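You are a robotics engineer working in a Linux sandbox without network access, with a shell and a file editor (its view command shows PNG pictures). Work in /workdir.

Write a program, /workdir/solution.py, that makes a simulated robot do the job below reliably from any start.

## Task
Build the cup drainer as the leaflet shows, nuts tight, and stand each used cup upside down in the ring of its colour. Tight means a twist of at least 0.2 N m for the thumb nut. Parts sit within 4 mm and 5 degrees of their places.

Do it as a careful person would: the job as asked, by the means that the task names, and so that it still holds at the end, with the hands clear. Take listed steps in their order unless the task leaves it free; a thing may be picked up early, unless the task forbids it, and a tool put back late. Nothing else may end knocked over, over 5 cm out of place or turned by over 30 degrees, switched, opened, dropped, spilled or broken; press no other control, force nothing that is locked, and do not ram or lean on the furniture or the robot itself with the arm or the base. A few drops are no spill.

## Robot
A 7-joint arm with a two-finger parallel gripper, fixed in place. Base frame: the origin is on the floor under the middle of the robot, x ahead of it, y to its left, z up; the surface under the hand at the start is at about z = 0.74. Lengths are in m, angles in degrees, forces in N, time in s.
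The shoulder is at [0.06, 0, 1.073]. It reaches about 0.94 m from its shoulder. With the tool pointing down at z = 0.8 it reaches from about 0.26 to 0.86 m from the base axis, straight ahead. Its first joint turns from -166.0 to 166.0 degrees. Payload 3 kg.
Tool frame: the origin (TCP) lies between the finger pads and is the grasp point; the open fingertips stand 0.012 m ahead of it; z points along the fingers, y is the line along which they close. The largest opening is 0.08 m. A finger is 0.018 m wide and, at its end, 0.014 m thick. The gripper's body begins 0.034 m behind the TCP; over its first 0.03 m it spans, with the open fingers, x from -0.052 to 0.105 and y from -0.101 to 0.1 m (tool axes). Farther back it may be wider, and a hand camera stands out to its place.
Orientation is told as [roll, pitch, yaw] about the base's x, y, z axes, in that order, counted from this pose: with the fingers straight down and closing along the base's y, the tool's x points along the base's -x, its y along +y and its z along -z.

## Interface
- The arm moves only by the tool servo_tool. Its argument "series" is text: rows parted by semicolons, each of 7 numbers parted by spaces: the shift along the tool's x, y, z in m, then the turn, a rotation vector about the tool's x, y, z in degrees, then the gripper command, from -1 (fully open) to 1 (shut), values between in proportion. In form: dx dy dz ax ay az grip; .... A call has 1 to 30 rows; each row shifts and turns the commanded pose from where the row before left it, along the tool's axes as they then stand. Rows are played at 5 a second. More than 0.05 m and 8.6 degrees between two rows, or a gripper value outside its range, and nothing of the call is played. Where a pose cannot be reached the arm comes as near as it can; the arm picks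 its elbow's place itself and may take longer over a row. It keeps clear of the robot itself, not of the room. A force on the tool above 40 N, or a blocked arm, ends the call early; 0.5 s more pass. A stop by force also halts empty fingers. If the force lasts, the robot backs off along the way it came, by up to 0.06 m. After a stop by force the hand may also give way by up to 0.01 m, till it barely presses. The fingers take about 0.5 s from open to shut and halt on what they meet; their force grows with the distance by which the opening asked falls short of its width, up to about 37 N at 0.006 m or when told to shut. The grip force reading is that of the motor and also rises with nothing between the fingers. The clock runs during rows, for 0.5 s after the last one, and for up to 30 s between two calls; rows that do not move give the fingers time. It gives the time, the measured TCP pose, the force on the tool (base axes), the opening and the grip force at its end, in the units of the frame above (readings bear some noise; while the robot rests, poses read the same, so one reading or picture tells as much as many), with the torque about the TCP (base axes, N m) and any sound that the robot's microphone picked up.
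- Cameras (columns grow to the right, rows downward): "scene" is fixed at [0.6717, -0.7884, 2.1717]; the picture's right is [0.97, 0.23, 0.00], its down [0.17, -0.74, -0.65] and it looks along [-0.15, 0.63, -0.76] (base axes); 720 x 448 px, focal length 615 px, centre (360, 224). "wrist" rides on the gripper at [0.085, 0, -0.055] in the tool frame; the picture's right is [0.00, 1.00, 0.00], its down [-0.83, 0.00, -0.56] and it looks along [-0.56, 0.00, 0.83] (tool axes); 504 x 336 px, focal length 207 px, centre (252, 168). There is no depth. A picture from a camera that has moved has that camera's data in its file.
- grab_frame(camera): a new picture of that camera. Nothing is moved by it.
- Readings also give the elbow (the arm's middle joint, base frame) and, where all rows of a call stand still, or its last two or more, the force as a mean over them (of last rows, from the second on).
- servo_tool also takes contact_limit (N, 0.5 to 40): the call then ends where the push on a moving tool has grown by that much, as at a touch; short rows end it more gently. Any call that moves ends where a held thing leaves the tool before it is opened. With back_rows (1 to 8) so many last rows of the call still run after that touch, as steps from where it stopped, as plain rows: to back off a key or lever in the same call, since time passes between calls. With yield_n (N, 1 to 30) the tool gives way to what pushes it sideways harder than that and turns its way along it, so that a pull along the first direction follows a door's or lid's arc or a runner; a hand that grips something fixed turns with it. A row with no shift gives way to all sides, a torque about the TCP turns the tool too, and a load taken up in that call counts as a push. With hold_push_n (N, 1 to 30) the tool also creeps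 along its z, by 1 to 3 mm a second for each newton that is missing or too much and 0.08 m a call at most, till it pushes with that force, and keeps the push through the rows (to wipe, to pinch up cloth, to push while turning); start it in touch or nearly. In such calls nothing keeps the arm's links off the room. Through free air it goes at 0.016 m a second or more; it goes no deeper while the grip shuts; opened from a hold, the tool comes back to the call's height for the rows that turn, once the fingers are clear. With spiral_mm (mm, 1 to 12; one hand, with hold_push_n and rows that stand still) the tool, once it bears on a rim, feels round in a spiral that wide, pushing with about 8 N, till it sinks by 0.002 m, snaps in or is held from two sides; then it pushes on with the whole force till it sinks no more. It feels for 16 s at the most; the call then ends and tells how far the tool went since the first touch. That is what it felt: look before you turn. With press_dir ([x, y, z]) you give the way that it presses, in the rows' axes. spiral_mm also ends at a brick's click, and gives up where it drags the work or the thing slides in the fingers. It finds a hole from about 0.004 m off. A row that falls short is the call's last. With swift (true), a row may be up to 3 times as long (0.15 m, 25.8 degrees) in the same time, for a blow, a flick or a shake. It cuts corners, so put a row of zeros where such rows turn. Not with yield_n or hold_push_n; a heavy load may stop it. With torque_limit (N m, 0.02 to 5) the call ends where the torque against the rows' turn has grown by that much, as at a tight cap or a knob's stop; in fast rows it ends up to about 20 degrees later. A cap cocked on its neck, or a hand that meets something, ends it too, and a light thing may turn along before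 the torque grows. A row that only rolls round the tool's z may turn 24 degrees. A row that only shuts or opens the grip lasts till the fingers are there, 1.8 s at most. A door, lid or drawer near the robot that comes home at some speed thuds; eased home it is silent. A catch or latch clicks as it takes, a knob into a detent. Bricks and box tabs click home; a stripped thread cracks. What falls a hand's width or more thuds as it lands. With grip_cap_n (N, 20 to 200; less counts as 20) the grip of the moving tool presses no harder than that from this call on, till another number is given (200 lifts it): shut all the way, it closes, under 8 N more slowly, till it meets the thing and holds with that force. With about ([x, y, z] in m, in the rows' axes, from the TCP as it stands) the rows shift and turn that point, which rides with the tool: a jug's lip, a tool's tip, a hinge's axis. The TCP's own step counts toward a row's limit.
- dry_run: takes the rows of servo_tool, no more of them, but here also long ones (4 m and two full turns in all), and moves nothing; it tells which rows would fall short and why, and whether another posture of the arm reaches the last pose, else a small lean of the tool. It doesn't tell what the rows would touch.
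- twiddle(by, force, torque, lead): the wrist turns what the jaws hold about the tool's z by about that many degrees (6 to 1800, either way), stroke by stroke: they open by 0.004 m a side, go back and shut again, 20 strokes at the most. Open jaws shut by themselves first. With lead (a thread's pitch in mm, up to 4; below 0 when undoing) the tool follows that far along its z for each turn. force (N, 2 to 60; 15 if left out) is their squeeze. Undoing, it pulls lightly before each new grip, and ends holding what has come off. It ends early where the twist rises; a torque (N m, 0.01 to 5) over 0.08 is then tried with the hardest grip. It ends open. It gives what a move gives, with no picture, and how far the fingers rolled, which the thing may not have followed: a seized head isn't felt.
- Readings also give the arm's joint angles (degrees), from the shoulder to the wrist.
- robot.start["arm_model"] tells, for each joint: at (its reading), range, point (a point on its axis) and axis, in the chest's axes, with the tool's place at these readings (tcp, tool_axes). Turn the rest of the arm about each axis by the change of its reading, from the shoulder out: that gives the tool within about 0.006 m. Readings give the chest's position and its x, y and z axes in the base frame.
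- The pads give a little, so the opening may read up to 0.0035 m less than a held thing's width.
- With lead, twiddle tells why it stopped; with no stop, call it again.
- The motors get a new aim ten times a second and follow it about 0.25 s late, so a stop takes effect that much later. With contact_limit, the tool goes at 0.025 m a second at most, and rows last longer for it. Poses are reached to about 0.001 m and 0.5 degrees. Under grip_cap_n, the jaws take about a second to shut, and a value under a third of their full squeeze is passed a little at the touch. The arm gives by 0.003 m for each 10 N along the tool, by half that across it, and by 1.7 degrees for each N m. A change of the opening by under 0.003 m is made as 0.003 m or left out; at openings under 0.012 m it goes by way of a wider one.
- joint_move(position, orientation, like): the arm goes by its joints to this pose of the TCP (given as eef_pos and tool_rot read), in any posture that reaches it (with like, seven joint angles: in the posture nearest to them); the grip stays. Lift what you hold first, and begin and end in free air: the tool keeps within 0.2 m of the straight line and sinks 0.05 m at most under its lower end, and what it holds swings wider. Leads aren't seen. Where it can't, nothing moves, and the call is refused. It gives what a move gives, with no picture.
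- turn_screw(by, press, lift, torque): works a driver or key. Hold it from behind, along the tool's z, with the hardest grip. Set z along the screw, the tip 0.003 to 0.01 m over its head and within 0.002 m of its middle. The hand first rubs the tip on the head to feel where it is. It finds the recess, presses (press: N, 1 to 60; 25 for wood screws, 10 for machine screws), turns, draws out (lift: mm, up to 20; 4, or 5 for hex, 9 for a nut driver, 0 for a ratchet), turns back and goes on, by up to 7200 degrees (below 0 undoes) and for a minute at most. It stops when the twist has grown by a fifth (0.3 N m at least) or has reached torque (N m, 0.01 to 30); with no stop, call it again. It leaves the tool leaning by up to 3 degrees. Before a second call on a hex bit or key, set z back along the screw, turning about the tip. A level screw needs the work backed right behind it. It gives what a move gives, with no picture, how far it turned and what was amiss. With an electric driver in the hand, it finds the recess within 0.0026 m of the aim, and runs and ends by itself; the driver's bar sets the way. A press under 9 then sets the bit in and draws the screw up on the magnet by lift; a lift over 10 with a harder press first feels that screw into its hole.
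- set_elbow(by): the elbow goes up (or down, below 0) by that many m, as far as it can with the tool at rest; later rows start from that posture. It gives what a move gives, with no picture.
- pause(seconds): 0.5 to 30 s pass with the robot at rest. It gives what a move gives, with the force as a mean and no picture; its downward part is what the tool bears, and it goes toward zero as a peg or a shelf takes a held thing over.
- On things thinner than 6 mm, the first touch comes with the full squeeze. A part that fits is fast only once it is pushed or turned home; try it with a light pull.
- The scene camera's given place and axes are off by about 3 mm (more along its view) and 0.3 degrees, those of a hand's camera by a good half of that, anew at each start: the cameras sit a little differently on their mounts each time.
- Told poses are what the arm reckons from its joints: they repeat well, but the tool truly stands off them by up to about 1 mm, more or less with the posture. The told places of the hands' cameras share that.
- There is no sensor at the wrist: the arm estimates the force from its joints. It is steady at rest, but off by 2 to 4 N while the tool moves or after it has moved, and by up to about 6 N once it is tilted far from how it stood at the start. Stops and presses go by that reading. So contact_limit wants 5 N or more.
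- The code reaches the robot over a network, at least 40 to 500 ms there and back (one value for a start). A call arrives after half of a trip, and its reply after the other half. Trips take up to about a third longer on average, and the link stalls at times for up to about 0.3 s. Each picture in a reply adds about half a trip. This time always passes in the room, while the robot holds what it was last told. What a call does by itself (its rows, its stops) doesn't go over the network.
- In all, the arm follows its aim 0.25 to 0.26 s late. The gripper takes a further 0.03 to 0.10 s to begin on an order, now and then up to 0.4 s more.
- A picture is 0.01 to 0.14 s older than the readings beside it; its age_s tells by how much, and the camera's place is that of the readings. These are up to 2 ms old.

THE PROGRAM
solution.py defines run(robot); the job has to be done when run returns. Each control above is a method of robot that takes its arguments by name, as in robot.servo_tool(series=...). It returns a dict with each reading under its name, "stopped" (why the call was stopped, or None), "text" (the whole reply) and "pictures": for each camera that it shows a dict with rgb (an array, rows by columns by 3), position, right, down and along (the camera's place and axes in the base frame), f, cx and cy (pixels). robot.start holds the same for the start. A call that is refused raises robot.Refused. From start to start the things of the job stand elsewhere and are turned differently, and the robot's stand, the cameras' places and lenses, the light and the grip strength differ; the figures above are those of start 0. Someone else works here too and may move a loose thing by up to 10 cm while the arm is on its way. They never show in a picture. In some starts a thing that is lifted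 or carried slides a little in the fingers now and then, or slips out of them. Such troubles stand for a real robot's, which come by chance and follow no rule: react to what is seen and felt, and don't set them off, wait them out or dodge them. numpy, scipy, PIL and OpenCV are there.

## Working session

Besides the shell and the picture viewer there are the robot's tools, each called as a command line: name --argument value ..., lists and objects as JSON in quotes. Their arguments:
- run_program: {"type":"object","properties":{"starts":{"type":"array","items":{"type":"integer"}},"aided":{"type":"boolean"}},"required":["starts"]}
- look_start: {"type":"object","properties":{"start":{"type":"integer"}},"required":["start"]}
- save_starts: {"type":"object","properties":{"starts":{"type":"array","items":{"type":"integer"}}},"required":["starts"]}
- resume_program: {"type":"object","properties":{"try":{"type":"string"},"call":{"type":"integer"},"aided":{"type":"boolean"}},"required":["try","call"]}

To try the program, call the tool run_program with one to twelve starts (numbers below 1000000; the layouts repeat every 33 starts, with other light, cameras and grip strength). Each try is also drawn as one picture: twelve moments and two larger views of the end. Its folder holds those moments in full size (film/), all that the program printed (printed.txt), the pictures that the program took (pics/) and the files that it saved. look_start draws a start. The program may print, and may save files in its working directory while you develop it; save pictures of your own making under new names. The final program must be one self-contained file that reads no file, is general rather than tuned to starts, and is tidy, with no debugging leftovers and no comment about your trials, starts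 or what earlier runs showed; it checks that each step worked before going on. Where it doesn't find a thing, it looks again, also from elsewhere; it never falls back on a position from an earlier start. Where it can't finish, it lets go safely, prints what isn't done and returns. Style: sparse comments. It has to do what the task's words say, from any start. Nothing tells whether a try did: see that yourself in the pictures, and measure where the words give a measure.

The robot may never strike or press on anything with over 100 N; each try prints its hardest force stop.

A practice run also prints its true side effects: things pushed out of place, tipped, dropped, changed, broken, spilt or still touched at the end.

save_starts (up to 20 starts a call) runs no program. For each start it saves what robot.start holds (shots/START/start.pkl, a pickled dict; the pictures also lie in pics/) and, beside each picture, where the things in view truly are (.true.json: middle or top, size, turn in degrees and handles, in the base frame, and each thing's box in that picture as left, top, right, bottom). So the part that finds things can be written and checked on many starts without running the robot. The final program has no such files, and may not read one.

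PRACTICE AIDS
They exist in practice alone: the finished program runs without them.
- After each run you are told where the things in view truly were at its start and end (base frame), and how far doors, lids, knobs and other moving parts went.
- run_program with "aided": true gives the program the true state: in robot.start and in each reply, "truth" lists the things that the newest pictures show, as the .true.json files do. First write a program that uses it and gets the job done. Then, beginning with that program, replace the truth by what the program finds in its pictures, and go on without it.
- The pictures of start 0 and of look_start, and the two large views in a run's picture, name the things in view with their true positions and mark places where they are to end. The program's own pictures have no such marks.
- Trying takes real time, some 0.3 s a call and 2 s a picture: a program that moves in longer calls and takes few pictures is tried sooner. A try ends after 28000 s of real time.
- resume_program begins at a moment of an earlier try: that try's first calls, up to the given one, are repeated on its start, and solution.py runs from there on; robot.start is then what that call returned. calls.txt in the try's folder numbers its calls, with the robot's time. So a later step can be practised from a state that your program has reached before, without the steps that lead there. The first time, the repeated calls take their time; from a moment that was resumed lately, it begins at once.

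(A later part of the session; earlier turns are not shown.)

run_program --starts '[6,26,20,21,23,24]' --aided true

```text
start 6: the program ran to its end; ended at 1350 s after 720 calls; force stops 0; side effects: none; picture: runs/042_start6/film.png
truly, at the start (base frame, m): catch beaker middle [0.741, 0.429, 0.775], turned 73.0 degrees; drain hopper middle [0.378, 0.412, 0.765], turned -50.0 degrees; spacer tube middle [0.425, 0.695, 0.777], turned -10.0 degrees; spacer tube middle [0.504, 0.602, 0.777], turned -137.0 degrees; used orange cup middle [0.248, 0.713, 0.78], turned 125.0 degrees; used teal cup middle [0.314, 0.817, 0.78], turned -126.0 degrees; used green cup middle [0.167, 0.631, 0.78], turned 24.0 degrees; thumb nut middle [0.776, 0.517, 0.747], turned -21.0 degrees; thumb nut middle [0.318, 0.597, 0.747], turned 126.0 degrees
truly, at the end (base frame, m): catch beaker middle [0.445, 0.572, 0.795], turned -122.0 degrees; drain hopper middle [0.447, 0.573, 0.86], turned -45.0 degrees; spacer tube middle [0.345, 0.674, 0.797], turned 15.0 degrees; spacer tube middle [0.546, 0.473, 0.797], turned -160.0 degrees; used orange cup middle [0.389, 0.63, 0.917], turned 59.0 degrees; used teal cup middle [0.447, 0.573, 0.917], turned 29.0 degrees; used green cup middle [0.505, 0.515, 0.917], turned -100.0 degrees; thumb nut middle [0.345, 0.673, 0.884], turned 35.0 degrees; thumb nut middle [0.546, 0.472, 0.884], turned -95.0 degrees; peg board middle [0.629, 0.438, 0.753], turned -45.0 degrees; drainer leaflet middle [0.647, 0.817, 0.873], turned -51.0 degrees
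truly, parts that move: red mailer left inner wall turns from 90 (shut) to 0 (open) degrees: 0 at the start, -0.1 to 0.2 on the way, -0.1 at the end; red mailer left wall top turns from 90 (shut) to 0 (open) degrees: 0 at the start, -0.2 to 0 on the way, -0 at the end; red mailer left outer wall turns from 90 (shut) to 0 (open) degrees: -0 at the start, -0 to -0 on the way, 0 at the end; red mailer left back ear turns from 90 (shut) to 0 (open) degrees: 0 at the start, 0 to 0 on the way, 0 at the end; red mailer left front ear turns from 90 (shut) to 0 (open) degrees: -0 at the start, -0 to -0 on the way, -0 at the end; red mailer left lid wing turns from 90 (shut) to 0 (open) degrees: 0 at the start, 0 to 0 on the way, 0 at the end; red mailer back wall turns from 90 (shut) to 0 (open) degrees: -0 at the start, -0.1 to -0 on the way, -0.1 at the end; red mailer lid turns from 90 (shut) to 0 (open) degrees: -0 at the start, -0 to -0 on the way, 0 at the end
there is no way to put the first nut down x6 | the first nut lies differently x1 | The drainer is built and the cups stand in their rings. x1

start 26: the program ran to its end; ended at 1991 s after 1213 calls; force stops 0; side effects: drainer cup green on the floor; picture: runs/042_start26/film.png
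truly, at the start (base frame, m): catch beaker middle [0.664, 0.096, 0.775], turned -54.0 degrees; drain hopper middle [0.493, 0.227, 0.765], turned -42.0 degrees; spacer tube middle [0.636, 0.438, 0.777], turned -34.0 degrees; spacer tube middle [0.909, 0.265, 0.773], turned 134.0 degrees; used orange cup middle [0.468, 0.519, 0.78], turned 117.0 degrees; used teal cup middle [0.629, 0.696, 0.78], turned 78.0 degrees; used green cup middle [0.332, 0.408, 0.78], turned 177.0 degrees; thumb nut middle [0.778, 0.317, 0.747], turned -128.0 degrees; thumb nut middle [0.757, 0.133, 0.757], turned -22.0 degrees
truly, at the end (base frame, m): catch beaker middle [0.622, 0.325, 0.795], turned -18.0 degrees; drain hopper middle [0.623, 0.326, 0.86], turned -45.0 degrees; spacer tube middle [0.522, 0.425, 0.797], turned -41.0 degrees; spacer tube middle [0.723, 0.225, 0.797], turned -125.0 degrees; used orange cup middle [0.565, 0.384, 0.917], turned -172.0 degrees; used teal cup middle [0.623, 0.326, 0.917], turned -7.0 degrees; thumb nut middle [0.522, 0.426, 0.884], turned 39.0 degrees; thumb nut middle [0.723, 0.225, 0.884], turned 13.0 degrees; drainer leaflet middle [0.86, 0.467, 0.873], turned -46.0 degrees; peg board middle [0.806, 0.191, 0.753], turned -45.0 degrees
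truly, parts that move: red mailer left inner wall turns from 90 (shut) to 0 (open) degrees: 0 at the start, 0 to 0.3 on the way, 0.2 at the end; red mailer left wall top turns from 90 (shut) to 0 (open) degrees: 0 at the start, -0.3 to 0 on the way, -0.2 at the end; red mailer left outer wall turns from 90 (shut) to 0 (open) degrees: -0 at the start, -0 to -0 on the way, 0 at the end; red mailer left back ear turns from 90 (shut) to 0 (open) degrees: 0 at the start, 0 to 0 on the way, -0 at the end; red mailer left front ear turns from 90 (shut) to 0 (open) degrees: -0 at the start, -0 to -0 on the way, -0 at the end; red mailer front wall turns from 90 (shut) to 0 (open) degrees: 0 at the start, 0 to 0 on the way, 0 at the end; red mailer left lid wing turns from 90 (shut) to 0 (open) degrees: 0 at the start, 0 to 0 on the way, -0 at the end; red mailer back wall turns from 90 (shut) to 0 (open) degrees: -0 at the start, -0 to -0 on the way, -0 at the end
the second spacer is not in the fingers x2 | the held thing left the tool; the commanded pose is now the  x3 | not where it was: orange cup x1 | the orange cup is not in the fingers x1 | the green cup was not found x12 | stopped in row 1: the held thing left the tool; the commande x1 | the teal cup is not in the fingers x1 | Not done: green cup x1

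start 20: the program ran to its end; ended at 1139 s after 607 calls; force stops 0; side effects: none; picture: runs/042_start20/film.png
truly, at the start (base frame, m): catch beaker middle [0.563, 0.283, 0.775], turned 134.0 degrees; drain hopper middle [0.389, 0.439, 0.765], turned -45.0 degrees; spacer tube middle [0.692, 0.349, 0.777], turned -92.0 degrees; spacer tube middle [0.659, 0.536, 0.777], turned -135.0 degrees; used orange cup middle [0.217, 0.585, 0.78], turned 84.0 degrees; used teal cup middle [0.389, 0.788, 0.78], turned -109.0 degrees; used green cup middle [0.472, 0.72, 0.78], turned 127.0 degrees; thumb nut middle [0.677, 0.483, 0.757], turned -137.0 degrees; thumb nut middle [0.536, 0.645, 0.747], turned -19.0 degrees; red mailer left front ear middle [0.658, 0.134, 0.741], turned to -0.0 degrees (shut 90.0, open 0.0); red mailer left inner wall middle [0.666, 0.246, 0.741], turned to 0.0 degrees (shut 90.0, open 0.0)
truly, at the end (base frame, m): catch beaker middle [0.481, 0.537, 0.795], turned 119.0 degrees; drain hopper middle [0.48, 0.538, 0.86], turned -45.0 degrees; spacer tube middle [0.38, 0.638, 0.797], turned -76.0 degrees; spacer tube middle [0.581, 0.437, 0.797], turned -110.0 degrees; used orange cup middle [0.423, 0.596, 0.917], turned -147.0 degrees; used teal cup middle [0.481, 0.538, 0.917], turned -59.0 degrees; used green cup middle [0.538, 0.48, 0.917], turned 4.0 degrees; thumb nut middle [0.581, 0.437, 0.884], turned 127.0 degrees; thumb nut middle [0.38, 0.638, 0.884], turned -145.0 degrees; peg board middle [0.669, 0.435, 0.753], turned -40.0 degrees; drainer leaflet middle [0.661, 0.78, 0.873], turned -38.0 degrees
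truly, parts that move: red mailer left front ear turns from 90 (shut) to 0 (open) degrees: -0 at the start, -0 to -0 on the way, 0 at the end; red mailer left inner wall turns from 90 (shut) to 0 (open) degrees: 0 at the start, 0 to 0.1 on the way, 0.1 at the end; red mailer left wall top turns from 90 (shut) to 0 (open) degrees: 0 at the start, -0.1 to 0 on the way, -0 at the end; red mailer left outer wall turns from 90 (shut) to 0 (open) degrees: -0 at the start, -0 to -0 on the way, -0 at the end; red mailer left back ear turns from 90 (shut) to 0 (open) degrees: 0 at the start, 0 to 0 on the way, 0 at the end; red mailer left lid wing turns from 90 (shut) to 0 (open) degrees: 0 at the start, 0 to 0 on the way, -0 at the end; red mailer back wall turns from 90 (shut) to 0 (open) degrees: -0 at the start, -0 to -0 on the way, -0 at the end; red mailer front wall turns from 90 (shut) to 0 (open) degrees: 0 at the start, 0 to 0 on the way, 0 at the end
The drainer is built and the cups stand in their rings. x1

start 21: the program ran to its end; ended at 1215 s after 695 calls; force stops 0; side effects: none; picture: runs/042_start21/film.png
truly, at the start (base frame, m): catch beaker middle [0.488, 0.484, 0.775], turned -73.0 degrees; drain hopper middle [0.234, 0.504, 0.765], turned -4.0 degrees; spacer tube middle [0.433, 0.413, 0.777], turned 153.0 degrees; spacer tube middle [0.392, 0.771, 0.777], turned -4.0 degrees; used orange cup middle [0.009, 0.479, 0.78], turned -20.0 degrees; used teal cup middle [0.09, 0.709, 0.78], turned 54.0 degrees; used green cup middle [0.214, 0.717, 0.78], turned 72.0 degrees; thumb nut middle [0.383, 0.723, 0.747], turned 90.0 degrees; thumb nut middle [0.322, 0.751, 0.747], turned 69.0 degrees
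truly, at the end (base frame, m): catch beaker middle [0.26, 0.62, 0.795], turned -82.0 degrees; drain hopper middle [0.259, 0.621, 0.86], turned 0.0 degrees; spacer tube middle [0.403, 0.62, 0.797], turned 96.0 degrees; used orange cup middle [0.178, 0.621, 0.917], turned 62.0 degrees; used teal cup middle [0.259, 0.621, 0.917], turned 176.0 degrees; used green cup middle [0.341, 0.621, 0.917], turned 98.0 degrees; thumb nut middle [0.402, 0.62, 0.884], turned 77.0 degrees; peg board middle [0.485, 0.655, 0.753], turned 0.0 degrees; drainer leaflet middle [0.236, 0.936, 0.873], turned 8.0 degrees
truly, parts that move: red mailer left inner wall turns from 90 (shut) to 0 (open) degrees: 0 at the start, 0 to 0 on the way, 0 at the end; red mailer left wall top turns from 90 (shut) to 0 (open) degrees: 0 at the start, 0 to 0 on the way, 0 at the end; red mailer left outer wall turns from 90 (shut) to 0 (open) degrees: -0 at the start, -0 to -0 on the way, -0 at the end; red mailer left back ear turns from 90 (shut) to 0 (open) degrees: 0 at the start, 0 to 0 on the way, 0 at the end; red mailer left front ear turns from 90 (shut) to 0 (open) degrees: -0 at the start, -0 to -0 on the way, -0 at the end; red mailer left lid wing turns from 90 (shut) to 0 (open) degrees: 0 at the start, 0 to 0 on the way, 0 at the end; red mailer back wall turns from 90 (shut) to 0 (open) degrees: -0 at the start, -0 to -0 on the way, -0 at the end; red mailer front wall turns from 90 (shut) to 0 (open) degrees: 0 at the start, 0 to 0 on the way, 0 at the end
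the held thing left the tool; the commanded pose is now the  x1 | the second nut is not in the fingers x1 | The drainer is built and the cups stand in their rings. x1

start 23: the program ran to its end; ended at 1225 s after 617 calls; force stops 0; side effects: none; picture: runs/042_start23/film.png
truly, at the start (base frame, m): catch beaker middle [0.522, 0.528, 0.775], turned 104.0 degrees; drain hopper middle [0.23, 0.447, 0.765], turned 127.0 degrees; spacer tube middle [0.354, 0.654, 0.777], turned 68.0 degrees; spacer tube middle [0.643, 0.501, 0.777], turned -109.0 degrees; used orange cup middle [0.142, 0.713, 0.78], turned 176.0 degrees; used teal cup middle [0.297, 0.74, 0.78], turned 130.0 degrees; used green cup middle [0.063, 0.594, 0.78], turned -42.0 degrees; thumb nut middle [0.397, 0.336, 0.747], turned 145.0 degrees; thumb nut middle [0.425, 0.624, 0.747], turned 29.0 degrees
truly, at the end (base frame, m): catch beaker middle [0.339, 0.537, 0.795], turned 108.0 degrees; drain hopper middle [0.339, 0.537, 0.86], turned -45.0 degrees; spacer tube middle [0.439, 0.437, 0.797], turned -7.0 degrees; spacer tube middle [0.239, 0.638, 0.797], turned -141.0 degrees; used orange cup middle [0.281, 0.594, 0.917], turned -66.0 degrees; used teal cup middle [0.34, 0.537, 0.917], turned 28.0 degrees; used green cup middle [0.397, 0.479, 0.917], turned 12.0 degrees; thumb nut middle [0.44, 0.437, 0.884], turned -147.0 degrees; thumb nut middle [0.239, 0.638, 0.884], turned -57.0 degrees; peg board middle [0.523, 0.403, 0.753], turned -45.0 degrees; drainer leaflet middle [0.529, 0.786, 0.873], turned -37.0 degrees
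truly, parts that move: red mailer left inner wall turns from 90 (shut) to 0 (open) degrees: 0 at the start, 0 to 0 on the way, -0 at the end; red mailer left wall top turns from 90 (shut) to 0 (open) degrees: 0 at the start, 0 to 0 on the way, 0 at the end; red mailer left outer wall turns from 90 (shut) to 0 (open) degrees: -0 at the start, -0 to -0 on the way, 0 at the end; red mailer left back ear turns from 90 (shut) to 0 (open) degrees: 0 at the start, -0.1 to 0 on the way, -0 at the end; red mailer left front ear turns from 90 (shut) to 0 (open) degrees: -0 at the start, -0 to -0 on the way, 0 at the end; red mailer left lid wing turns from 90 (shut) to 0 (open) degrees: 0 at the start, -0.1 to 0 on the way, -0.1 at the end; red mailer back wall turns from 90 (shut) to 0 (open) degrees: -0 at the start, -0 to -0 on the way, -0 at the end; red mailer tuck flap turns from 90 (shut) to 0 (open) degrees: -0 at the start, -0 to -0 on the way, -0 at the end
The drainer is built and the cups stand in their rings. x1

start 24: the program ran to its end; ended at 1154 s after 636 calls; force stops 0; side effects: none; picture: runs/042_start24/film.png
truly, at the start (base frame, m): catch beaker middle [0.538, -0.202, 0.775], turned -167.0 degrees; drain hopper middle [0.575, 0.027, 0.765], turned -89.0 degrees; spacer tube middle [0.839, -0.141, 0.777], turned -120.0 degrees; spacer tube middle [0.814, -0.014, 0.777], turned 176.0 degrees; used orange cup middle [0.705, 0.28, 0.78], turned -97.0 degrees; used teal cup middle [0.821, 0.236, 0.78], turned 136.0 degrees; used green cup middle [0.576, 0.266, 0.78], turned -78.0 degrees; thumb nut middle [0.849, 0.056, 0.747], turned 70.0 degrees; thumb nut middle [0.772, -0.242, 0.747], turned -147.0 degrees
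truly, at the end (base frame, m): catch beaker middle [0.72, 0.041, 0.795], turned 162.0 degrees; drain hopper middle [0.721, 0.04, 0.86], turned -90.0 degrees; spacer tube middle [0.719, -0.102, 0.797], turned -132.0 degrees; spacer tube middle [0.72, 0.182, 0.797], turned -164.0 degrees; used orange cup middle [0.72, 0.123, 0.917], turned -170.0 degrees; used teal cup middle [0.72, 0.04, 0.917], turned -64.0 degrees; used green cup middle [0.722, -0.042, 0.917], turned -67.0 degrees; thumb nut middle [0.72, 0.182, 0.884], turned 117.0 degrees; thumb nut middle [0.72, -0.102, 0.884], turned -178.0 degrees; drainer leaflet middle [1.005, 0.008, 0.873], turned -91.0 degrees; peg board middle [0.755, -0.185, 0.753], turned -90.0 degrees
truly, parts that move: red mailer left inner wall turns from 90 (shut) to 0 (open) degrees: 0 at the start, 0 to 0.1 on the way, 0 at the end; red mailer left wall top turns from 90 (shut) to 0 (open) degrees: 0 at the start, -0.1 to 0 on the way, -0 at the end; red mailer left outer wall turns from 90 (shut) to 0 (open) degrees: -0 at the start, -0.1 to -0 on the way, -0 at the end; red mailer left back ear turns from 90 (shut) to 0 (open) degrees: 0 at the start, 0 to 0 on the way, -0 at the end; red mailer left front ear turns from 90 (shut) to 0 (open) degrees: -0 at the start, -0 to -0 on the way, 0 at the end; red mailer left lid wing turns from 90 (shut) to 0 (open) degrees: 0 at the start, 0 to 0 on the way, -0 at the end; red mailer back wall turns from 90 (shut) to 0 (open) degrees: -0 at the start, -0.1 to -0 on the way, -0.1 at the end; red mailer front wall turns from 90 (shut) to 0 (open) degrees: 0 at the start, 0 to 0 on the way, 0 at the end
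not where it was: beaker x1 | The drainer is built and the cups stand in their rings. x1
```

```bash
cd /workdir; sed -n 12,60p runs/042_start6/log.txt | grep -v "sighted\|jaws" | cut -c1-165 | sed -n 8,36p; echo; grep -n "" runs/042_start26/log.txt | grep -v "sighted\|jaws" | sed -n 10,42p | cut -c1-165
```

```text
[c45 v10 t87 cpu41] SEARCH beaker
 find beaker True 0.96/3.0 a0.91 (-0.2 0.4 1.4) 4/4
  left v13 0.93/1.0 a0.85 off [-2.7 -3.   3.5] (-0.2 0.4 1.4) 4/4
[c57 v13 t104 cpu43] FETCH first nut BLOCKER
[c57 v13 t104 cpu48] take [-1.4 -0.  10. ] lean-44.8 side1.2 yaw-131 tilt-45 roll-1 cost0.0 q [  17   92   41   41  -52   13 -179]
  watch v14 0.72/1.0 a0.89 (-0.1 1.9 -0.1) 
  watch v15 0.35/1.0 a0.64 (-0.2 1.9 -0.1) 8/0 
  hold v16 0.65/0.7 a0.64 [-0.9  0.3 10.1] lean-52.0 side-0.0 w 0.0271 44.6 (0.1 0.8 -0.9) 7/0
>> Retrying: there is no way to put the first nut down
  hold v17 0.67/0.7 a0.66 [-0.9  0.3 10.1] lean-52.0 side-0.0 w 0.0271 45.1 (0.1 0.9 -0.9) 7/0
>> Retrying: there is no way to put the first nut down
  hold v18 0.66/0.7 a0.64 [-0.9  0.3 10.1] lean-52.0 side-0.0 w 0.0271 45.0 (0.1 0.9 -0.9) 7/0
>> Retrying: there is no way to put the first nut down
  hold v19 0.66/0.7 a0.64 [-0.9  0.3 10.1] lean-52.0 side-0.0 w 0.0271 45.1 (0.1 0.9 -0.9) 7/0
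>> Retrying: there is no way to put the first nut down
  hold v20 0.66/0.7 a0.66 [-0.9  0.3 10.1] lean-52.0 side-0.0 w 0.0271 45.2 (0.1 0.9 -0.9) 7/0
>> Retrying: there is no way to put the first nut down
  hold v21 0.68/0.7 a0.67 [-0.9  0.3 10.1] lean-52.0 side-0.0 w 0.0271 45.2 (0.1 0.9 -0.9) 7/0
>> Retrying: there is no way to put the first nut down
  hold v22 0.69/0.7 a0.64 [-0.9  0.3 10.1] lean-52.0 side-0.0 w 0.0271 44.6 (0.1 0.9 -0.9) 7/0
[c83 v22 t149 cpu64] SET DOWN
  left v23 0.71/1.0 a0.89 off [-0.   0.7  0. ] (0.5 1.4 0.0) 7/0
[c90 v23 t158 cpu67] FETCH first nut BLOCKER
[c90 v23 t158 cpu72] take [-3.  -0.   9.8] lean-56.7 side-2.1 yaw-126 tilt-49 roll2 cost0.0 q [ 38  86  -4  37  65  20 109]
  watch v24 0.85/1.0 a0.90 (0.4 1.7 0.5) 
>> Retrying: the first nut lies differently
[c97 v24 t178 cpu72] FETCH first nut BLOCKER
[c97 v24 t178 cpu77] take [-1.9 -0.   9.9] lean-48.4 side-1.7 yaw-126 tilt-48 roll2 cost0.0 q [ 38  85  -2  38  60  19 111]
  watch v25 0.84/1.0 a0.89 (0.4 1.7 0.7) 

10:[c18 v5 t20 cpu27] FETCH second spacer BLOCKER
11:[c18 v5 t20 cpu33] take [ 1.4  1.2 10.8] lean-104.2 side18.9 yaw-105 tilt-57 roll-8 cost0.0 q [ 4 89 28 33 39 32 80]
12:  watch v6 0.92/1.0 a0.91 (-0.6 1.1 0.0) 48/47 
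13:  watch v7 0.71/1.0 a0.85 (-0.7 0.8 -0.3) 47/47 
14:  hold v8 0.81/0.6 a0.82 [ 2.2  0.3 11.8] lean-103.2 side-0.5 w 0.0184 37.9 (-0.8 -0.4 -0.0) 47/48
15:[c32 v8 t67 cpu37] put base [ 0.32 -0.14 -0.01] tilt90
16:  REFUSED joint_move it found no way there; nothing moved
17:  hold v9 0.60/0.6 a0.88 [ 2.2  0.3 11.8] lean-103.2 side-0.5 w 0.0182 37.7 (-0.6 0.9 0.7) 90/90
18:  lower True [-0.4 -0.1  3.1] yaw-21 tilt-13 roll0
19:  left v10 0.88/1.0 a0.89 off [ 0.5 -1.4  0.1] (-0.0 1.1 -1.1) 90/92
20:[c46 v10 t94 cpu40] FETCH beaker 
21:[c46 v10 t94 cpu40] take [ 0.  0. 20.] lean-0.0 side0.0 yaw-0 tilt0 roll-0 cost0.1 q [  9  35   0 113   0  32   9]
22:  watch v11 0.92/1.0 a0.89 (-0.5 0.5 0.6) 
23:  watch v12 0.88/1.0 a0.85 (-0.5 0.5 0.0) 
24:  hold v13 0.92/0.7 a0.87 [-0.  -0.  20.6] lean-0.1 side0.0 w 0.0549 38.1 (-0.4 0.9 0.3)
25:[c59 v13 t111 cpu41] put base [0.    0.    0.035] tilt0
26:  hold v14 0.56/0.7 a0.74 [-0.  -0.  20.6] lean-0.1 side0.0 w 0.0549 38.2 (-1.0 0.8 -0.5)
28:  lower True [-0.2 -0.1  0.3] yaw35 tilt0 roll0
29:  left v15 0.78/0.8 a0.63 off [ 0.1 -0.   0. ] (-0.3 0.6 -0.6)
30:[c72 v15 t124 cpu41] inspect
31: inspected bea 0.85/1.6 a0.75(0.0 0.9 -0.5);
32:[c79 v17 t132 cpu46] FETCH first spacer 
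33:[c79 v17 t132 cpu47] take [ 0.   0.  27.5] lean-0.0 side0.0 yaw50 tilt-0 roll0 cost0.1 q [ 37  51   0  82   0  48 -13]
34:  watch v18 0.84/1.0 a0.93 (-0.6 0.1 0.5) 
35:  watch v19 0.89/1.0 a0.94 (-0.8 0.1 0.2) 
36:  hold v20 0.87/0.7 a0.92 [-0.2  0.  28.2] lean0.1 side-0.0 w 0.0194 38.1 (-0.6 0.1 -0.9)
37:[c92 v20 t150 cpu47] put base [-0.142  0.     0.085] tilt0
38:  hold v21 0.89/0.7 a0.93 [-0.2  0.  28.2] lean0.1 side-0.0 w 0.0194 38.2 (-0.6 0.4 -0.1)
40:  lower True [0.4 0.4 0.2] yaw45 tilt0 roll0
41:  left v22 0.67/0.9 a0.94 off [ 0.2 -0.1  0. ] (-0.6 0.6 0.3)
42:[c104 v22 t165 cpu50] FETCH second spacer 
43:[c104 v22 t165 cpu56] take [17.2  0.  23.5] lean50.0 side0.0 yaw159 tilt-40 roll0 cost3.7 q [  35   56  -35  116   -7  -19 -130]
44:  watch v23 0.84/1.0 a0.87 (-0.4 0.7 0.4) 91/92 
```

```bash
cd /workdir; grep -n "" runs/042_start26/log.txt | grep -v "sighted" | sed -n '/tightened/,$p' | grep -v "twiddle\|TEXT twiddle" | sed -n 4,95p | cut -c1-165
```

```text
146:  watch v79 0.72/1.0 a0.72 (-0.4 1.1 0.3) 
147:  watch v80 0.70/1.0 a0.80 (-0.4 1.3 -0.4) 
148:  hold v81 0.70/0.7 a0.86 [ 0.1  0.  10. ] lean-0.0 side-0.0 w 0.0272 37.6 (-0.5 1.2 -1.2)
149:[c426 v81 t747 cpu128] put hopper [0.142 0.    0.016] tilt0
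150:  hold v82 0.85/0.7 a0.85 [ 0.1  0.  10. ] lean-0.0 side-0.0 w 0.0272 38.0 (-1.3 1.5 -1.1)
152:  STOP servo_tool stopped in row 5: it sank and bears again, or is held from two sides; the commanded pose is now the measured one
153:  spiral 759.0 [0.7215, 0.2264, 0.9027]
154:  TEXT servo_tool the tool went since the first touch: [-0.0014, 0.0006, -0.0074]
155:  lower True [-1.5  1.  -1. ] yaw135 tilt0 roll0
156:  left v83 0.95/1.0 a0.89 off [-0.3  0.2  0. ] (-0.2 0.5 -0.3)
157:[c440 v83 t764 cpu128] tighten second nut
163:  STOP servo_tool stopped in row 3: the torque grew by the amount asked; the commanded pose is now the measured one
164: tightened [0.7223 0.2252 0.8865] (-0.7 0.2 0.5)
165:[c470 v84 t939 cpu129] inspect
166: inspected bea 0.00/0.0 a0.00(0.2 0.9 -0.6); fir 0.00/0.0 a0.00(-0.3 1.1 0.3); sec 0.00/0.0 a0.00(-0.2 1.0 0.3); hop 0.94/1.7 a0.89(-0.5 0.2 -0.1) y-0.1; fir 0.8
167:[c478 v86 t950 cpu131] FETCH orange cup 
168:[c478 v86 t950 cpu133] take [19.2  0.  25.1] lean50.0 side0.0 yaw-34 tilt50 roll-0 cost4.3 q [101  61 -47  95 -12  49 112]
169:  watch v87 0.78/1.0 a0.62 (-0.3 1.0 -0.3) 
170:  watch v88 0.62/1.0 a0.51 (-0.6 0.8 -0.5) 
171:  jaws 60.9 0.0655 11.6
172:  hold v89 0.67/0.7 a0.31 [20.  -0.  25.4] lean50.0 side0.0 w 0.0635 15.6 (-1.0 0.5 -0.9)
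173:[c495 v89 t974 cpu135] put base [ 0.3   -0.14   0.008] tilt80
174:  hold v90 0.70/0.7 a0.47 [20.  -0.  25.4] lean50.0 side0.0 w 0.0635 15.7 (-1.0 0.4 -0.2) 80/80
175:  lower True [-0.3 -0.   0.6] yaw100 tilt-30 roll-0
176:[c510 v91 t1001 cpu140] SEARCH orange cup
177: find orange cup True 0.79/3.0 a0.86 (0.2 1.0 0.7) 81/81
178:  left v94 0.85/1.0 a0.82 off [-4.1 -0.6  0.5] (0.2 1.0 0.7) 81/81
179:[c521 v94 t1014 cpu142] FETCH orange cup 
180:[c521 v94 t1014 cpu144] take [19.2  0.  16.1] lean-130.0 side0.0 yaw-79 tilt-49 roll-0 cost2.4 q [-17  62   8  73  39  74  46]
181:[c528 v95 t1026 cpu144] SEARCH orange cup
182: find orange cup True 0.79/3.0 a0.80 (0.5 0.9 -0.8) 80/81
183:>> Retrying: not where it was: orange cup
184:[c540 v98 t1042 cpu146] FETCH orange cup 
185:[c540 v98 t1042 cpu148] take [19.2  0.  16.1] lean-130.0 side0.0 yaw-85 tilt-50 roll-3 cost2.5 q [-16  52  12  93  51  56  41]
186:  watch v99 0.84/1.0 a0.79 (0.6 0.7 -0.9) 80/81 
187:  watch v100 0.87/1.0 a0.80 (0.5 0.1 0.1) 81/81 
188:  jaws 44.7 0.0473 17.1
189:  hold v101 0.74/0.8 a0.48 [19.1 -0.  16.9] lean-130.2 side-0.0 w 0.0473 16.2 (-0.3 0.4 -0.0) 81/81
190:[c557 v101 t1064 cpu150] put base [ 0.16 -0.14  0.02] tilt180
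191:  STOP joint_move the held thing left the tool; the commanded pose is now the measured one
192:>> Retrying: the held thing left the tool; the commanded pose is now the measured one
193:[c562 v102 t1072 cpu150] SEARCH orange cup
194: find orange cup True 0.73/3.0 a0.81 (0.0 1.3 0.2) 81/81
195:>> Retrying: the orange cup is not in the fingers
196:[c576 v105 t1091 cpu152] FETCH orange cup 
197:[c576 v105 t1091 cpu154] take [19.2  0.  16.1] lean-130.0 side0.0 yaw-25 tilt-50 roll-10 cost4.1 q [-4 64  5 66 28 89 21]
198:  watch v106 0.84/1.0 a0.80 (0.0 1.1 0.1) 81/81 
199:  watch v107 0.84/1.0 a0.75 (0.1 1.3 0.0) 81/81 
200:  jaws 44.8 0.0466 14.0
201:  hold v108 0.79/0.8 a0.55 [19.  -0.  16.6] lean-130.2 side-0.0 w 0.0466 14.8 (-0.5 1.0 -0.5) 81/81
202:[c592 v108 t1114 cpu156] put base [-0.08 -0.14  0.02] tilt180
203:  hold v109 0.71/0.8 a0.42 [19.  -0.  16.6] lean-130.2 side-0.0 w 0.0466 14.9 (-0.5 0.4 0.6) 180/180
204:  lower True [0.3 0.2 0.2] yaw110 tilt50 roll-0
205:  left v110 0.78/0.9 a0.80 off [ 0.7  0.3 -0. ] (-0.7 0.5 -0.1) 180/180
206:[c607 v110 t1134 cpu157] FETCH orange cup 
207:[c607 v110 t1134 cpu158] take [ 0.  0. 25.] lean-180.0 side0.0 yaw60 tilt0 roll0 cost0.9 q [ 35  21   0 137   0  22 -25]
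208:  watch v111 0.86/1.0 a0.72 (-0.6 0.8 -0.2) 180/180 
209:  watch v112 0.85/1.0 a0.63 (-0.7 0.8 -0.3) 180/180 
210:  jaws 44.7 0.0466 13.2
211:  hold v113 0.72/0.9 a0.48 [ 0.1  0.  25.4] lean-179.9 side0.0 w 0.0466 13.0 (-0.8 0.5 -0.9) 180/180
212:[c622 v113 t1152 cpu158] put hopper [-0.082  0.     0.04 ] tilt180
213:  hold v114 0.65/0.9 a0.43 [ 0.9 -0.  24.8] lean-179.8 side-0.1 w 0.0466 13.1 (-0.6 0.4 -0.0) 180/180
215:  hold v115 0.71/0.5 a0.47 [ 0.9 -0.  24.8] lean-179.8 side-0.1 w 0.0466 12.8 (-1.0 0.4 -0.2) 180/180
216:  lower True [ 0.1  0.1 -0.1] yaw-45 tilt0 roll-0
217:  left v116 0.64/0.6 a0.59 off [0.3 0.3 0. ] (-0.8 0.5 -0.1) 180/180
218:[c638 v116 t1171 cpu160] FETCH green cup 
219:[c638 v116 t1171 cpu162] take [12.5  0.  21.7] lean30.0 side0.0 yaw-143 tilt30 roll0 cost0.8 q [  52   31    1  116    9   63 -169]
220:  watch v117 0.82/1.0 a0.73 (-0.1 -0.3 -0.2) 
221:  watch v118 0.87/1.0 a0.63 (0.2 0.1 -0.3) 
222:  jaws 57.6 0.0599 15.1
223:  hold v119 0.80/0.7 a0.76 [13.   0.  22.4] lean30.0 side-0.0 w 0.0599 14.8 (0.0 0.9 0.3)
224:[c656 v119 t1197 cpu164] put base [-0.16  -0.14   0.008] tilt80
225:  hold v120 0.83/0.7 a0.81 [13.   0.  22.4] lean30.0 side-0.0 w 0.0599 14.9 (-1.2 -0.8 0.4) 80/80
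226:  lower True [-0.5  0.8  0.1] yaw120 tilt-50 roll-0
227:  left v121 0.66/1.0 a0.81 off [ 0.6  0.8 -0. ] (-0.5 -0.4 0.2) 80/81
228:[c670 v121 t1216 cpu165] FETCH green cup 
229:[c670 v121 t1216 cpu167] take [19.2  0.  16.1] lean-130.0 side0.0 yaw-60 tilt-50 roll-0 cost2.7 q [ 18  33  10 130  69  48  25]
230:  watch v122 0.84/1.0 a0.76 (-0.5 0.1 -0.3) 82/81 
231:  watch v123 0.86/1.0 a0.77 (-0.4 -0.2 0.7) 81/81 
232:  jaws 44.8 0.0481 16.8
233:  hold v124 0.83/0.8 a0.47 [20.  -0.1 15.4] lean-129.6 side-0.0 w 0.0472 15.7 (-0.8 -1.0 0.1) 81/81
234:[c686 v124 t1236 cpu169] put base [ 0.16 -0.14  0.02] tilt180
235:  STOP joint_move the held thing left the tool; the commanded pose is now the measured one
236:  TEXT joint_move heard: thud
237:>> Retrying: the held thing left the tool; the commanded pose is now the measured one
238:[c694 v125 t1250 cpu169] SEARCH green cup
239: find green cup False  
240: find green cup False  
241: find green cup False  
242:>> Retrying: the green cup was not found
243:[c735 v136 t1300 cpu180] SEARCH green cup
244: find green cup False  
```

```bash
cd /workdir; ls; wc -l src/*; cat src/a_head.py src/a2_things.py src/b_arm.py
```

```text
dev
pics
runs
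shots
solution.py
solution_src.py
src
src_ctx3
start0
view
  175 src/a2_things.py
   59 src/a_head.py
  145 src/b_arm.py
   99 src/c_view.py
  294 src/d_find.py
  172 src/e_world.py
  324 src/f_plan.py
  528 src/g_job.py
 1796 total
"""Builds the cup drainer of the leaflet and stands the used cups upside down in its rings."""
from copy import copy
from dataclasses import dataclass, replace
from functools import cache, cached_property

import cv2
import numpy as np
from scipy.ndimage import map_coordinates
from scipy.optimize import least_squares
from scipy.spatial.transform import Rotation

X, Y, UP = np.eye(3)
FINGERS_DOWN = np.diag([-1.0, 1.0, -1.0])
CAMERA_AT = np.array([0.085, 0.0, -0.055])
CAMERA_LOOK = np.array([-0.562, 0.0, 0.827])
TABLE = 0.740
BASE_TOP = 0.760


class Trouble(Exception):
    """A step went wrong; it may work when tried again."""


def norm(v):
    return np.linalg.norm(v, axis=-1)


def unit(v):
    return v / (norm(v)[..., None] + 1e-12)


def dot(a, b):
    return np.sum(a * b, axis=-1)


def turn(axis, degrees):
    return Rotation.from_rotvec(unit(axis) * np.radians(degrees)[..., None]).as_matrix()


def angle(a, b):
    return np.degrees(np.arccos(np.clip(dot(unit(a), unit(b)), -1, 1)))


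def heading(degrees):
    a = np.radians(degrees)
    return np.stack([np.cos(a), np.sin(a), 0 * a], -1)


def bearing(v):
    return np.degrees(np.arctan2(v[..., 1], v[..., 0]))


def tool(yaw, tilt=0.0):
    """Tool axes; the camera points against the yaw, and a positive tilt lowers it."""
    return turn(UP, yaw) @ turn(Y, -np.asarray(tilt)) @ FINGERS_DOWN


def grid(*values):
    return [g.ravel() for g in np.meshgrid(*values, indexing="ij")]


# ---------------------------------------------------------------- the kit

ROD_X, ROD_TOP = 0.142, 0.893
PLATE_ON_TABLE, PLATE_ON_SPACERS = 0.782, 0.877
RING_X = {"orange": -0.082, "teal": 0.0, "green": 0.082}
LEAFLET_SLOPE = np.array([0.0, np.sin(np.radians(28)), np.cos(np.radians(28))])


@dataclass(frozen=True)
class Kind:
    """A sort of thing; the round ones are cones about their local z, centred on the origin."""
    name: str
    colour: str = ""
    height: float = 0.0
    foot: float = 0.0
    top: float = 0.0
    lip: float = 0.0
    collar: float = 0.0
    bevel: float = 0.0

    def radius(self, z):
        return self.foot + (self.top - self.foot) * np.clip(z / self.height + 0.5, 0, 1)

    def depth(self, rise):
        """How far the lowest point lies under the centre when the axis has this upward part."""
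        side, end = np.sqrt(np.maximum(0, 1 - rise ** 2)), self.height / 2
        return np.max([self.foot * side + end * rise, (self.top + self.lip) * side - end * rise,
                       0.6 * self.foot * side + (end + self.collar) * rise], 0)

    @property
    def lying_rise(self):
        return np.sin(np.arctan2(self.top + self.lip - self.foot, self.height))


BASE, HOPPER, LEAFLET, PEG_BOARD = Kind("base"), Kind("hopper"), Kind("leaflet"), Kind("peg board")
BEAKER = Kind("beaker", "grey", 0.070, 0.0241, 0.029)
SPACER = Kind("spacer", "black", 0.075, 0.0099, 0.0099)
NUT = Kind("nut", "black", 0.011, 0.0138, 0.0138, collar=0.004)
CUPS = [Kind(f"{colour} cup", colour, 0.080, 0.0218, 0.0331, lip=0.0026, bevel=0.0007) for colour in RING_X]


def axes_about(axis):
    """Axes with the given z and a level y."""
    level = np.cross(UP, axis)
    y = unit(np.where(norm(level)[..., None] < 1e-6, Y, level))
    return np.stack([np.cross(y, axis), y, axis], -1)


@dataclass
class Thing:
    """A thing's pose, or a batch of poses. The origins of base and hopper lie in their top faces."""
    kind: Kind
    centre: np.ndarray
    axes: np.ndarray

    @property
    def axis(self):
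        return self.axes[..., 2]

    @property
    def tilt(self):
        return angle(self.axis, UP)

    def __getitem__(self, index):
        return Thing(self.kind, self.centre[index], self.axes[index])

    def point(self, local):
        return self.centre + np.asarray(local, float) @ self.axes.T

    def local(self, points):
        return (points - self.centre) @ self.axes

    def seen_from(self, p, R):
        return Thing(self.kind, (self.centre - p) @ R, R.T @ self.axes)

    def carried_by(self, p, R):
        return Thing(self.kind, p + R @ self.centre, R @ self.axes)

    def shifted(self, by):
        return replace(self, centre=self.centre + by)

    def flipped(self):
        return replace(self, axes=self.axes * [-1, 1, -1])

    def solids(self):
        kind = self.kind

        def box(centre, half, axes=np.eye(3)):
            return Solid(self.point(centre), self.axes @ axes, np.array(half))

        def post(x, y, z0, z1, radius, taper=0.0):
            return Solid(self.point([x, y, (z0 + z1) / 2]), self.axes, np.array([radius, radius, (z1 - z0) / 2]), taper)

        if kind is BASE:
            return [box([0, 0, -0.01], [0.165, 0.05, 0.01]), post(0, 0, 0, 0.006, 0.0305),
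                    *(post(x, 0, 0, ROD_TOP - BASE_TOP, 0.004) for x in (-ROD_X, ROD_X))]
        if kind is HOPPER:
            return [box([0, 0, -0.021], [0.16, 0.025, 0.021]), box([0, 0, -0.015], [0.124, 0.042, 0.015]),
                    *(post(x, 0, 0, 0.008, 0.041) for x in RING_X.values())]
        if kind is PEG_BOARD:
            return [box([0, 0, 0.005], [0.095, 0.025, 0.005]), *(post(x, 0, 0, 0.026, 0.004) for x in (0.025, 0.075))]
        if kind is LEAFLET:
            back = np.cross(LEAFLET_SLOPE, X)
            return [box(0.145 * LEAFLET_SLOPE + 0.04 * back, [0.212, 0.04, 0.16], np.array([X, back, LEAFLET_SLOPE]).T)]
        wide = kind.top + kind.lip
        return [post(0, 0, -kind.height / 2, kind.height / 2, (kind.foot + wide) / 2, (wide - kind.foot) / kind.height)]

    def balls(self):
        """Rows of centre and radius that roughly fill the thing."""
        kind = self.kind
        if kind is HOPPER:
            points, radius = patch(np.linspace(-0.142, 0.142, 13), [-0.02, 0.02], -0.02), 0.024
        else:
            radius = min(0.007, kind.height / 2)
            heights = np.linspace(-1, 1, int(kind.height / 0.02) + 2) * (kind.height / 2 - radius)
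            points = np.vstack([circle(z * UP, kind.radius(z) + kind.lip - radius, int(kind.top / 0.003) + 2) for z in heights])
        return balls_at(self.point(points), radius)


@dataclass
class Solid:
    """A box or, with a taper, a cone about its local z."""
    centre: np.ndarray
    axes: np.ndarray
    half: np.ndarray
    taper: float = None

    def distance(self, points):
        local = (points - self.centre) @ self.axes
        if self.taper is None:
            gap = np.abs(local) - self.half
        else:
            radius = self.half[0] + self.taper * np.clip(local[..., 2], -self.half[2], self.half[2])
            gap = np.stack([norm(local[..., :2]) - radius, np.abs(local[..., 2]) - self.half[2]], -1)
        return norm(np.maximum(gap, 0)) + np.minimum(gap.max(-1), 0)

    @cached_property
    def extent(self):
        return np.abs(self.axes) @ (self.half + np.array([1, 1, 0]) * (self.taper or 0) * self.half[2])


def gaps(balls, solids, far=0.05):
    """The distance of each ball from the nearest solid, up to far."""
    points, radii = balls[..., :3].reshape(-1, 3), balls[..., 3].ravel()
    result = np.full(len(points), far)
    low, high = (points - far - radii[:, None]).T.copy(), (points + far + radii[:, None]).T.copy()
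    for solid in solids:
        near = np.arange(len(points))
        for k in (2, 0, 1):
            near = near[(low[k, near] < solid.centre[k] + solid.extent[k]) & (high[k, near] > solid.centre[k] - solid.extent[k])]
        result[near] = np.minimum(result[near], solid.distance(points[near]) - radii[near])
    return result.reshape(balls.shape[:-1])


def balls_at(points, radius):
    return np.concatenate([points, np.full((*points.shape[:-1], 1), radius)], -1)


def hidden(points, eye, solids):
    """Which of the points lie within a solid, behind it or nearly so."""
    rays = eye - points[..., None, :]
    steps = np.minimum(np.geomspace(0.004, 0.4, 42)[:, None], norm(rays)[..., None])
    probes = np.concatenate([points[..., None, :] + steps * unit(rays), np.minimum(0.05 * steps, 0.004)], -1)
    return gaps(probes, solids, 0.001).min(-1) < 0


def patch(xs, ys, z):
    x, y = grid(xs, ys)
    return np.stack([x, y, 0 * x + z], 1)


def circle(centre, radius, n=24):
    return np.asarray(centre) + radius * heading(np.arange(n) * 360 / n)


# ---------------------------------------------------------------- the arm

class Chain:
    """Forward and inverse kinematics for batches of postures."""

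    def __init__(self, start):
        model = start["arm_model"]
        chest, axes = np.array(start["chest position"]), np.array(start["chest axes"])
        self.at = np.array(model["at"])
        self.points = chest + np.array(model["point"]) @ axes
        self.axes = unit(np.array(model["axis"]) @ axes)
        self.tcp = chest + np.array(model["tcp"]) @ axes
        self.tool = (np.array(model["tool_axes"]) @ axes).T
        self.low, self.high = (np.array(model["range"]) + [7, -7]).T
        self.low[3], self.high[3] = 33, self.high[3] + 4

    def forward(self, q):
        R, t = np.tile(np.eye(3), (len(q), 1, 1)), np.zeros((len(q), 3))
        points, axes = [], []
        for point, axis, change in zip(self.points, self.axes, (q - self.at).T):
            points.append(R @ point + t)
            axes.append(R @ axis)
            R = R @ turn(axis, change)
            t = points[-1] - R @ point
        return R @ self.tcp + t, R @ self.tool, np.stack(points, 1), np.stack(axes, 1)

    def first_guess(self, p, R):
        wrist = p - 0.2 * R[:, :, 2] - self.points[0]
        q = np.tile([0.0, 15, 0, 105, 0, 60, 0], (len(p), 1))
        q[:, 0] = bearing(wrist)
        twist = Rotation.from_matrix(self.forward(q)[1].transpose(0, 2, 1) @ R).as_quat()
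        middle = (self.low[6] + self.high[6]) / 2
        q[:, 6] = (2 * np.degrees(np.arctan2(twist[:, 2], twist[:, 3])) - middle + 180) % 360 - 180 + middle
        return q

    def solve(self, p, R, seed=None):
        """Postures for the poses, and which of them get there."""
        postures = np.clip(self.first_guess(p, R), self.low, self.high) if seed is None else seed.copy()
        low, high = np.minimum(postures, self.low), np.maximum(postures, self.high)
        left = np.arange(len(p))
        for step in range(36):
            q = postures[left]
            at, axes_now, points, axes = self.forward(q)
            twist = Rotation.from_matrix(R[left] @ axes_now.transpose(0, 2, 1)).as_rotvec()
            error = np.hstack([p[left] - at, 0.25 * twist])
            J = np.concatenate([np.cross(axes, at[:, None] - points), 0.25 * axes], 2)
            J = J * np.where((q <= low[left]) | (q >= high[left]), 0.2, 1.0)[..., None]
            pull = np.radians(-q) * [0, 0, 0.2, 0, 0.03, 0, 0] * (seed is None and step < 12)
            rest = error - np.einsum("nj,njk->nk", pull, J)
            weights = np.linalg.solve(J.transpose(0, 2, 1) @ J + 3e-4 * np.eye(6), rest[..., None])
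            change = np.degrees((J @ weights)[..., 0] + pull)
            change *= np.minimum(1, 25 / (np.abs(change).max(1, keepdims=True) + 1e-9))
            postures[left] = np.clip(q + change, low[left], high[left])
            left = left[(norm(error) > 3e-4) | (seed is None and step < 12)]
            if not len(left):
                break
        return postures, ~np.isin(np.arange(len(p)), left)

    def strain(self, q):
        """Grows near the joints' limits, with a swung elbow and with a straight wrist."""
        room = np.minimum(q - self.low - 5 * np.eye(7)[3], self.high - q)
        return np.exp(-room / 12).sum(1) + (q[:, 2] / 45) ** 2 + np.abs(q[:, 4]) / 200 + np.exp(-np.maximum(q[:, 5], 0) / 10)


class Arm:
    """The robot's controls, with the commanded pose kept track of."""

    def __init__(self, robot):
        self.robot = robot
        self.chain = Chain(robot.start)
        self.read(robot.start)
        self.aim, self.aim_R = self.p, self.R
        self.grip = -1.0

    def read(self, reply):
        self.reply = reply
        self.p = np.array(reply["eef_pos"])
        self.R = Rotation.from_euler("xyz", reply["tool_rot"], degrees=True).as_matrix() @ FINGERS_DOWN
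        self.q = np.array(reply["joint angles"])
        self.width = reply["grip_width"]
        self.squeeze = reply["gripper_force"]
        return reply.get("stopped")

    def play(self, rows, **options):
        for i in range(0, len(rows), 30):
            series = "; ".join(" ".join(f"{v:.5f}" for v in (*row, self.grip)) for row in rows[i:i + 30])
            stopped = self.read(self.robot.servo_tool(series=series, **options))
            if stopped:
                return stopped
        return None

    def rows(self, ps, Rs, step=0.025, turn_step=7.0):
        """Rows that lead from the commanded pose straight through each of the given ones."""
        rows = []
        for p0, R0, p1, R1 in zip([self.aim, *ps], [self.aim_R, *Rs], ps, Rs):
            twist = Rotation.from_matrix(R0.T @ R1).as_rotvec(degrees=True)
            n = int(max(1, np.ceil(norm(p1 - p0) / step), np.ceil(norm(twist) / turn_step)))
            rows += [[*((p1 - p0) / n @ R0 @ turn(twist, norm(twist) * i / n)), *twist / n] for i in range(n)]
        return rows

    def line(self, p, R=None, step=0.025, turn_step=7.0, **options):
        """Moves straight to a pose; returns why it was stopped, if it was."""
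        R = self.aim_R if R is None else R
        stopped = self.play(self.rows([p], [R], step, turn_step), **options)
        shift = p - self.aim
        if not stopped:
            self.aim, self.aim_R = p, R
        elif "row's line" in stopped and np.allclose(R, self.aim_R):
            self.aim = self.aim + shift * np.clip(dot(self.p - self.aim, shift) / (dot(shift, shift) + 1e-12), 0, 1)
        else:
            self.aim, self.aim_R = self.p, self.R
        return stopped

    def swing(self, ps, Rs, q):
        """Goes by the joints to the last pose, in the given posture, or else by rows through all poses."""
        rpy = Rotation.from_matrix(Rs[-1] @ FINGERS_DOWN).as_euler("xyz", degrees=True)
        try:
            stopped = self.read(self.robot.joint_move(position=ps[-1].tolist(), orientation=rpy.tolist(), like=q.tolist()))
        except self.robot.Refused:
            stopped = self.play(self.rows(ps, Rs))
        self.aim, self.aim_R = (self.p, self.R) if stopped else (ps[-1], Rs[-1])
        return stopped

    def feel_down(self):
        """Presses down and feels round till the held thing sinks."""
        self.play([[0] * 6] * 5, hold_push_n=8, spiral_mm=4, press_dir=(-UP @ self.aim_R).tolist())
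        self.aim = self.p

    def twiddle(self, **options):
        stopped = self.read(self.robot.twiddle(**options))
        self.aim, self.aim_R = self.p, self.R
        return stopped

    def jaws(self, width, **options):
        self.grip = float(np.clip(1 - width / 0.04, -1, 1))
        return self.play([[0] * 6], **options)

    def shut(self):
        self.jaws(0, grip_cap_n=200)
        self.wait()

    def wait(self, rows=2):
        return self.play([[0] * 6] * rows)
```

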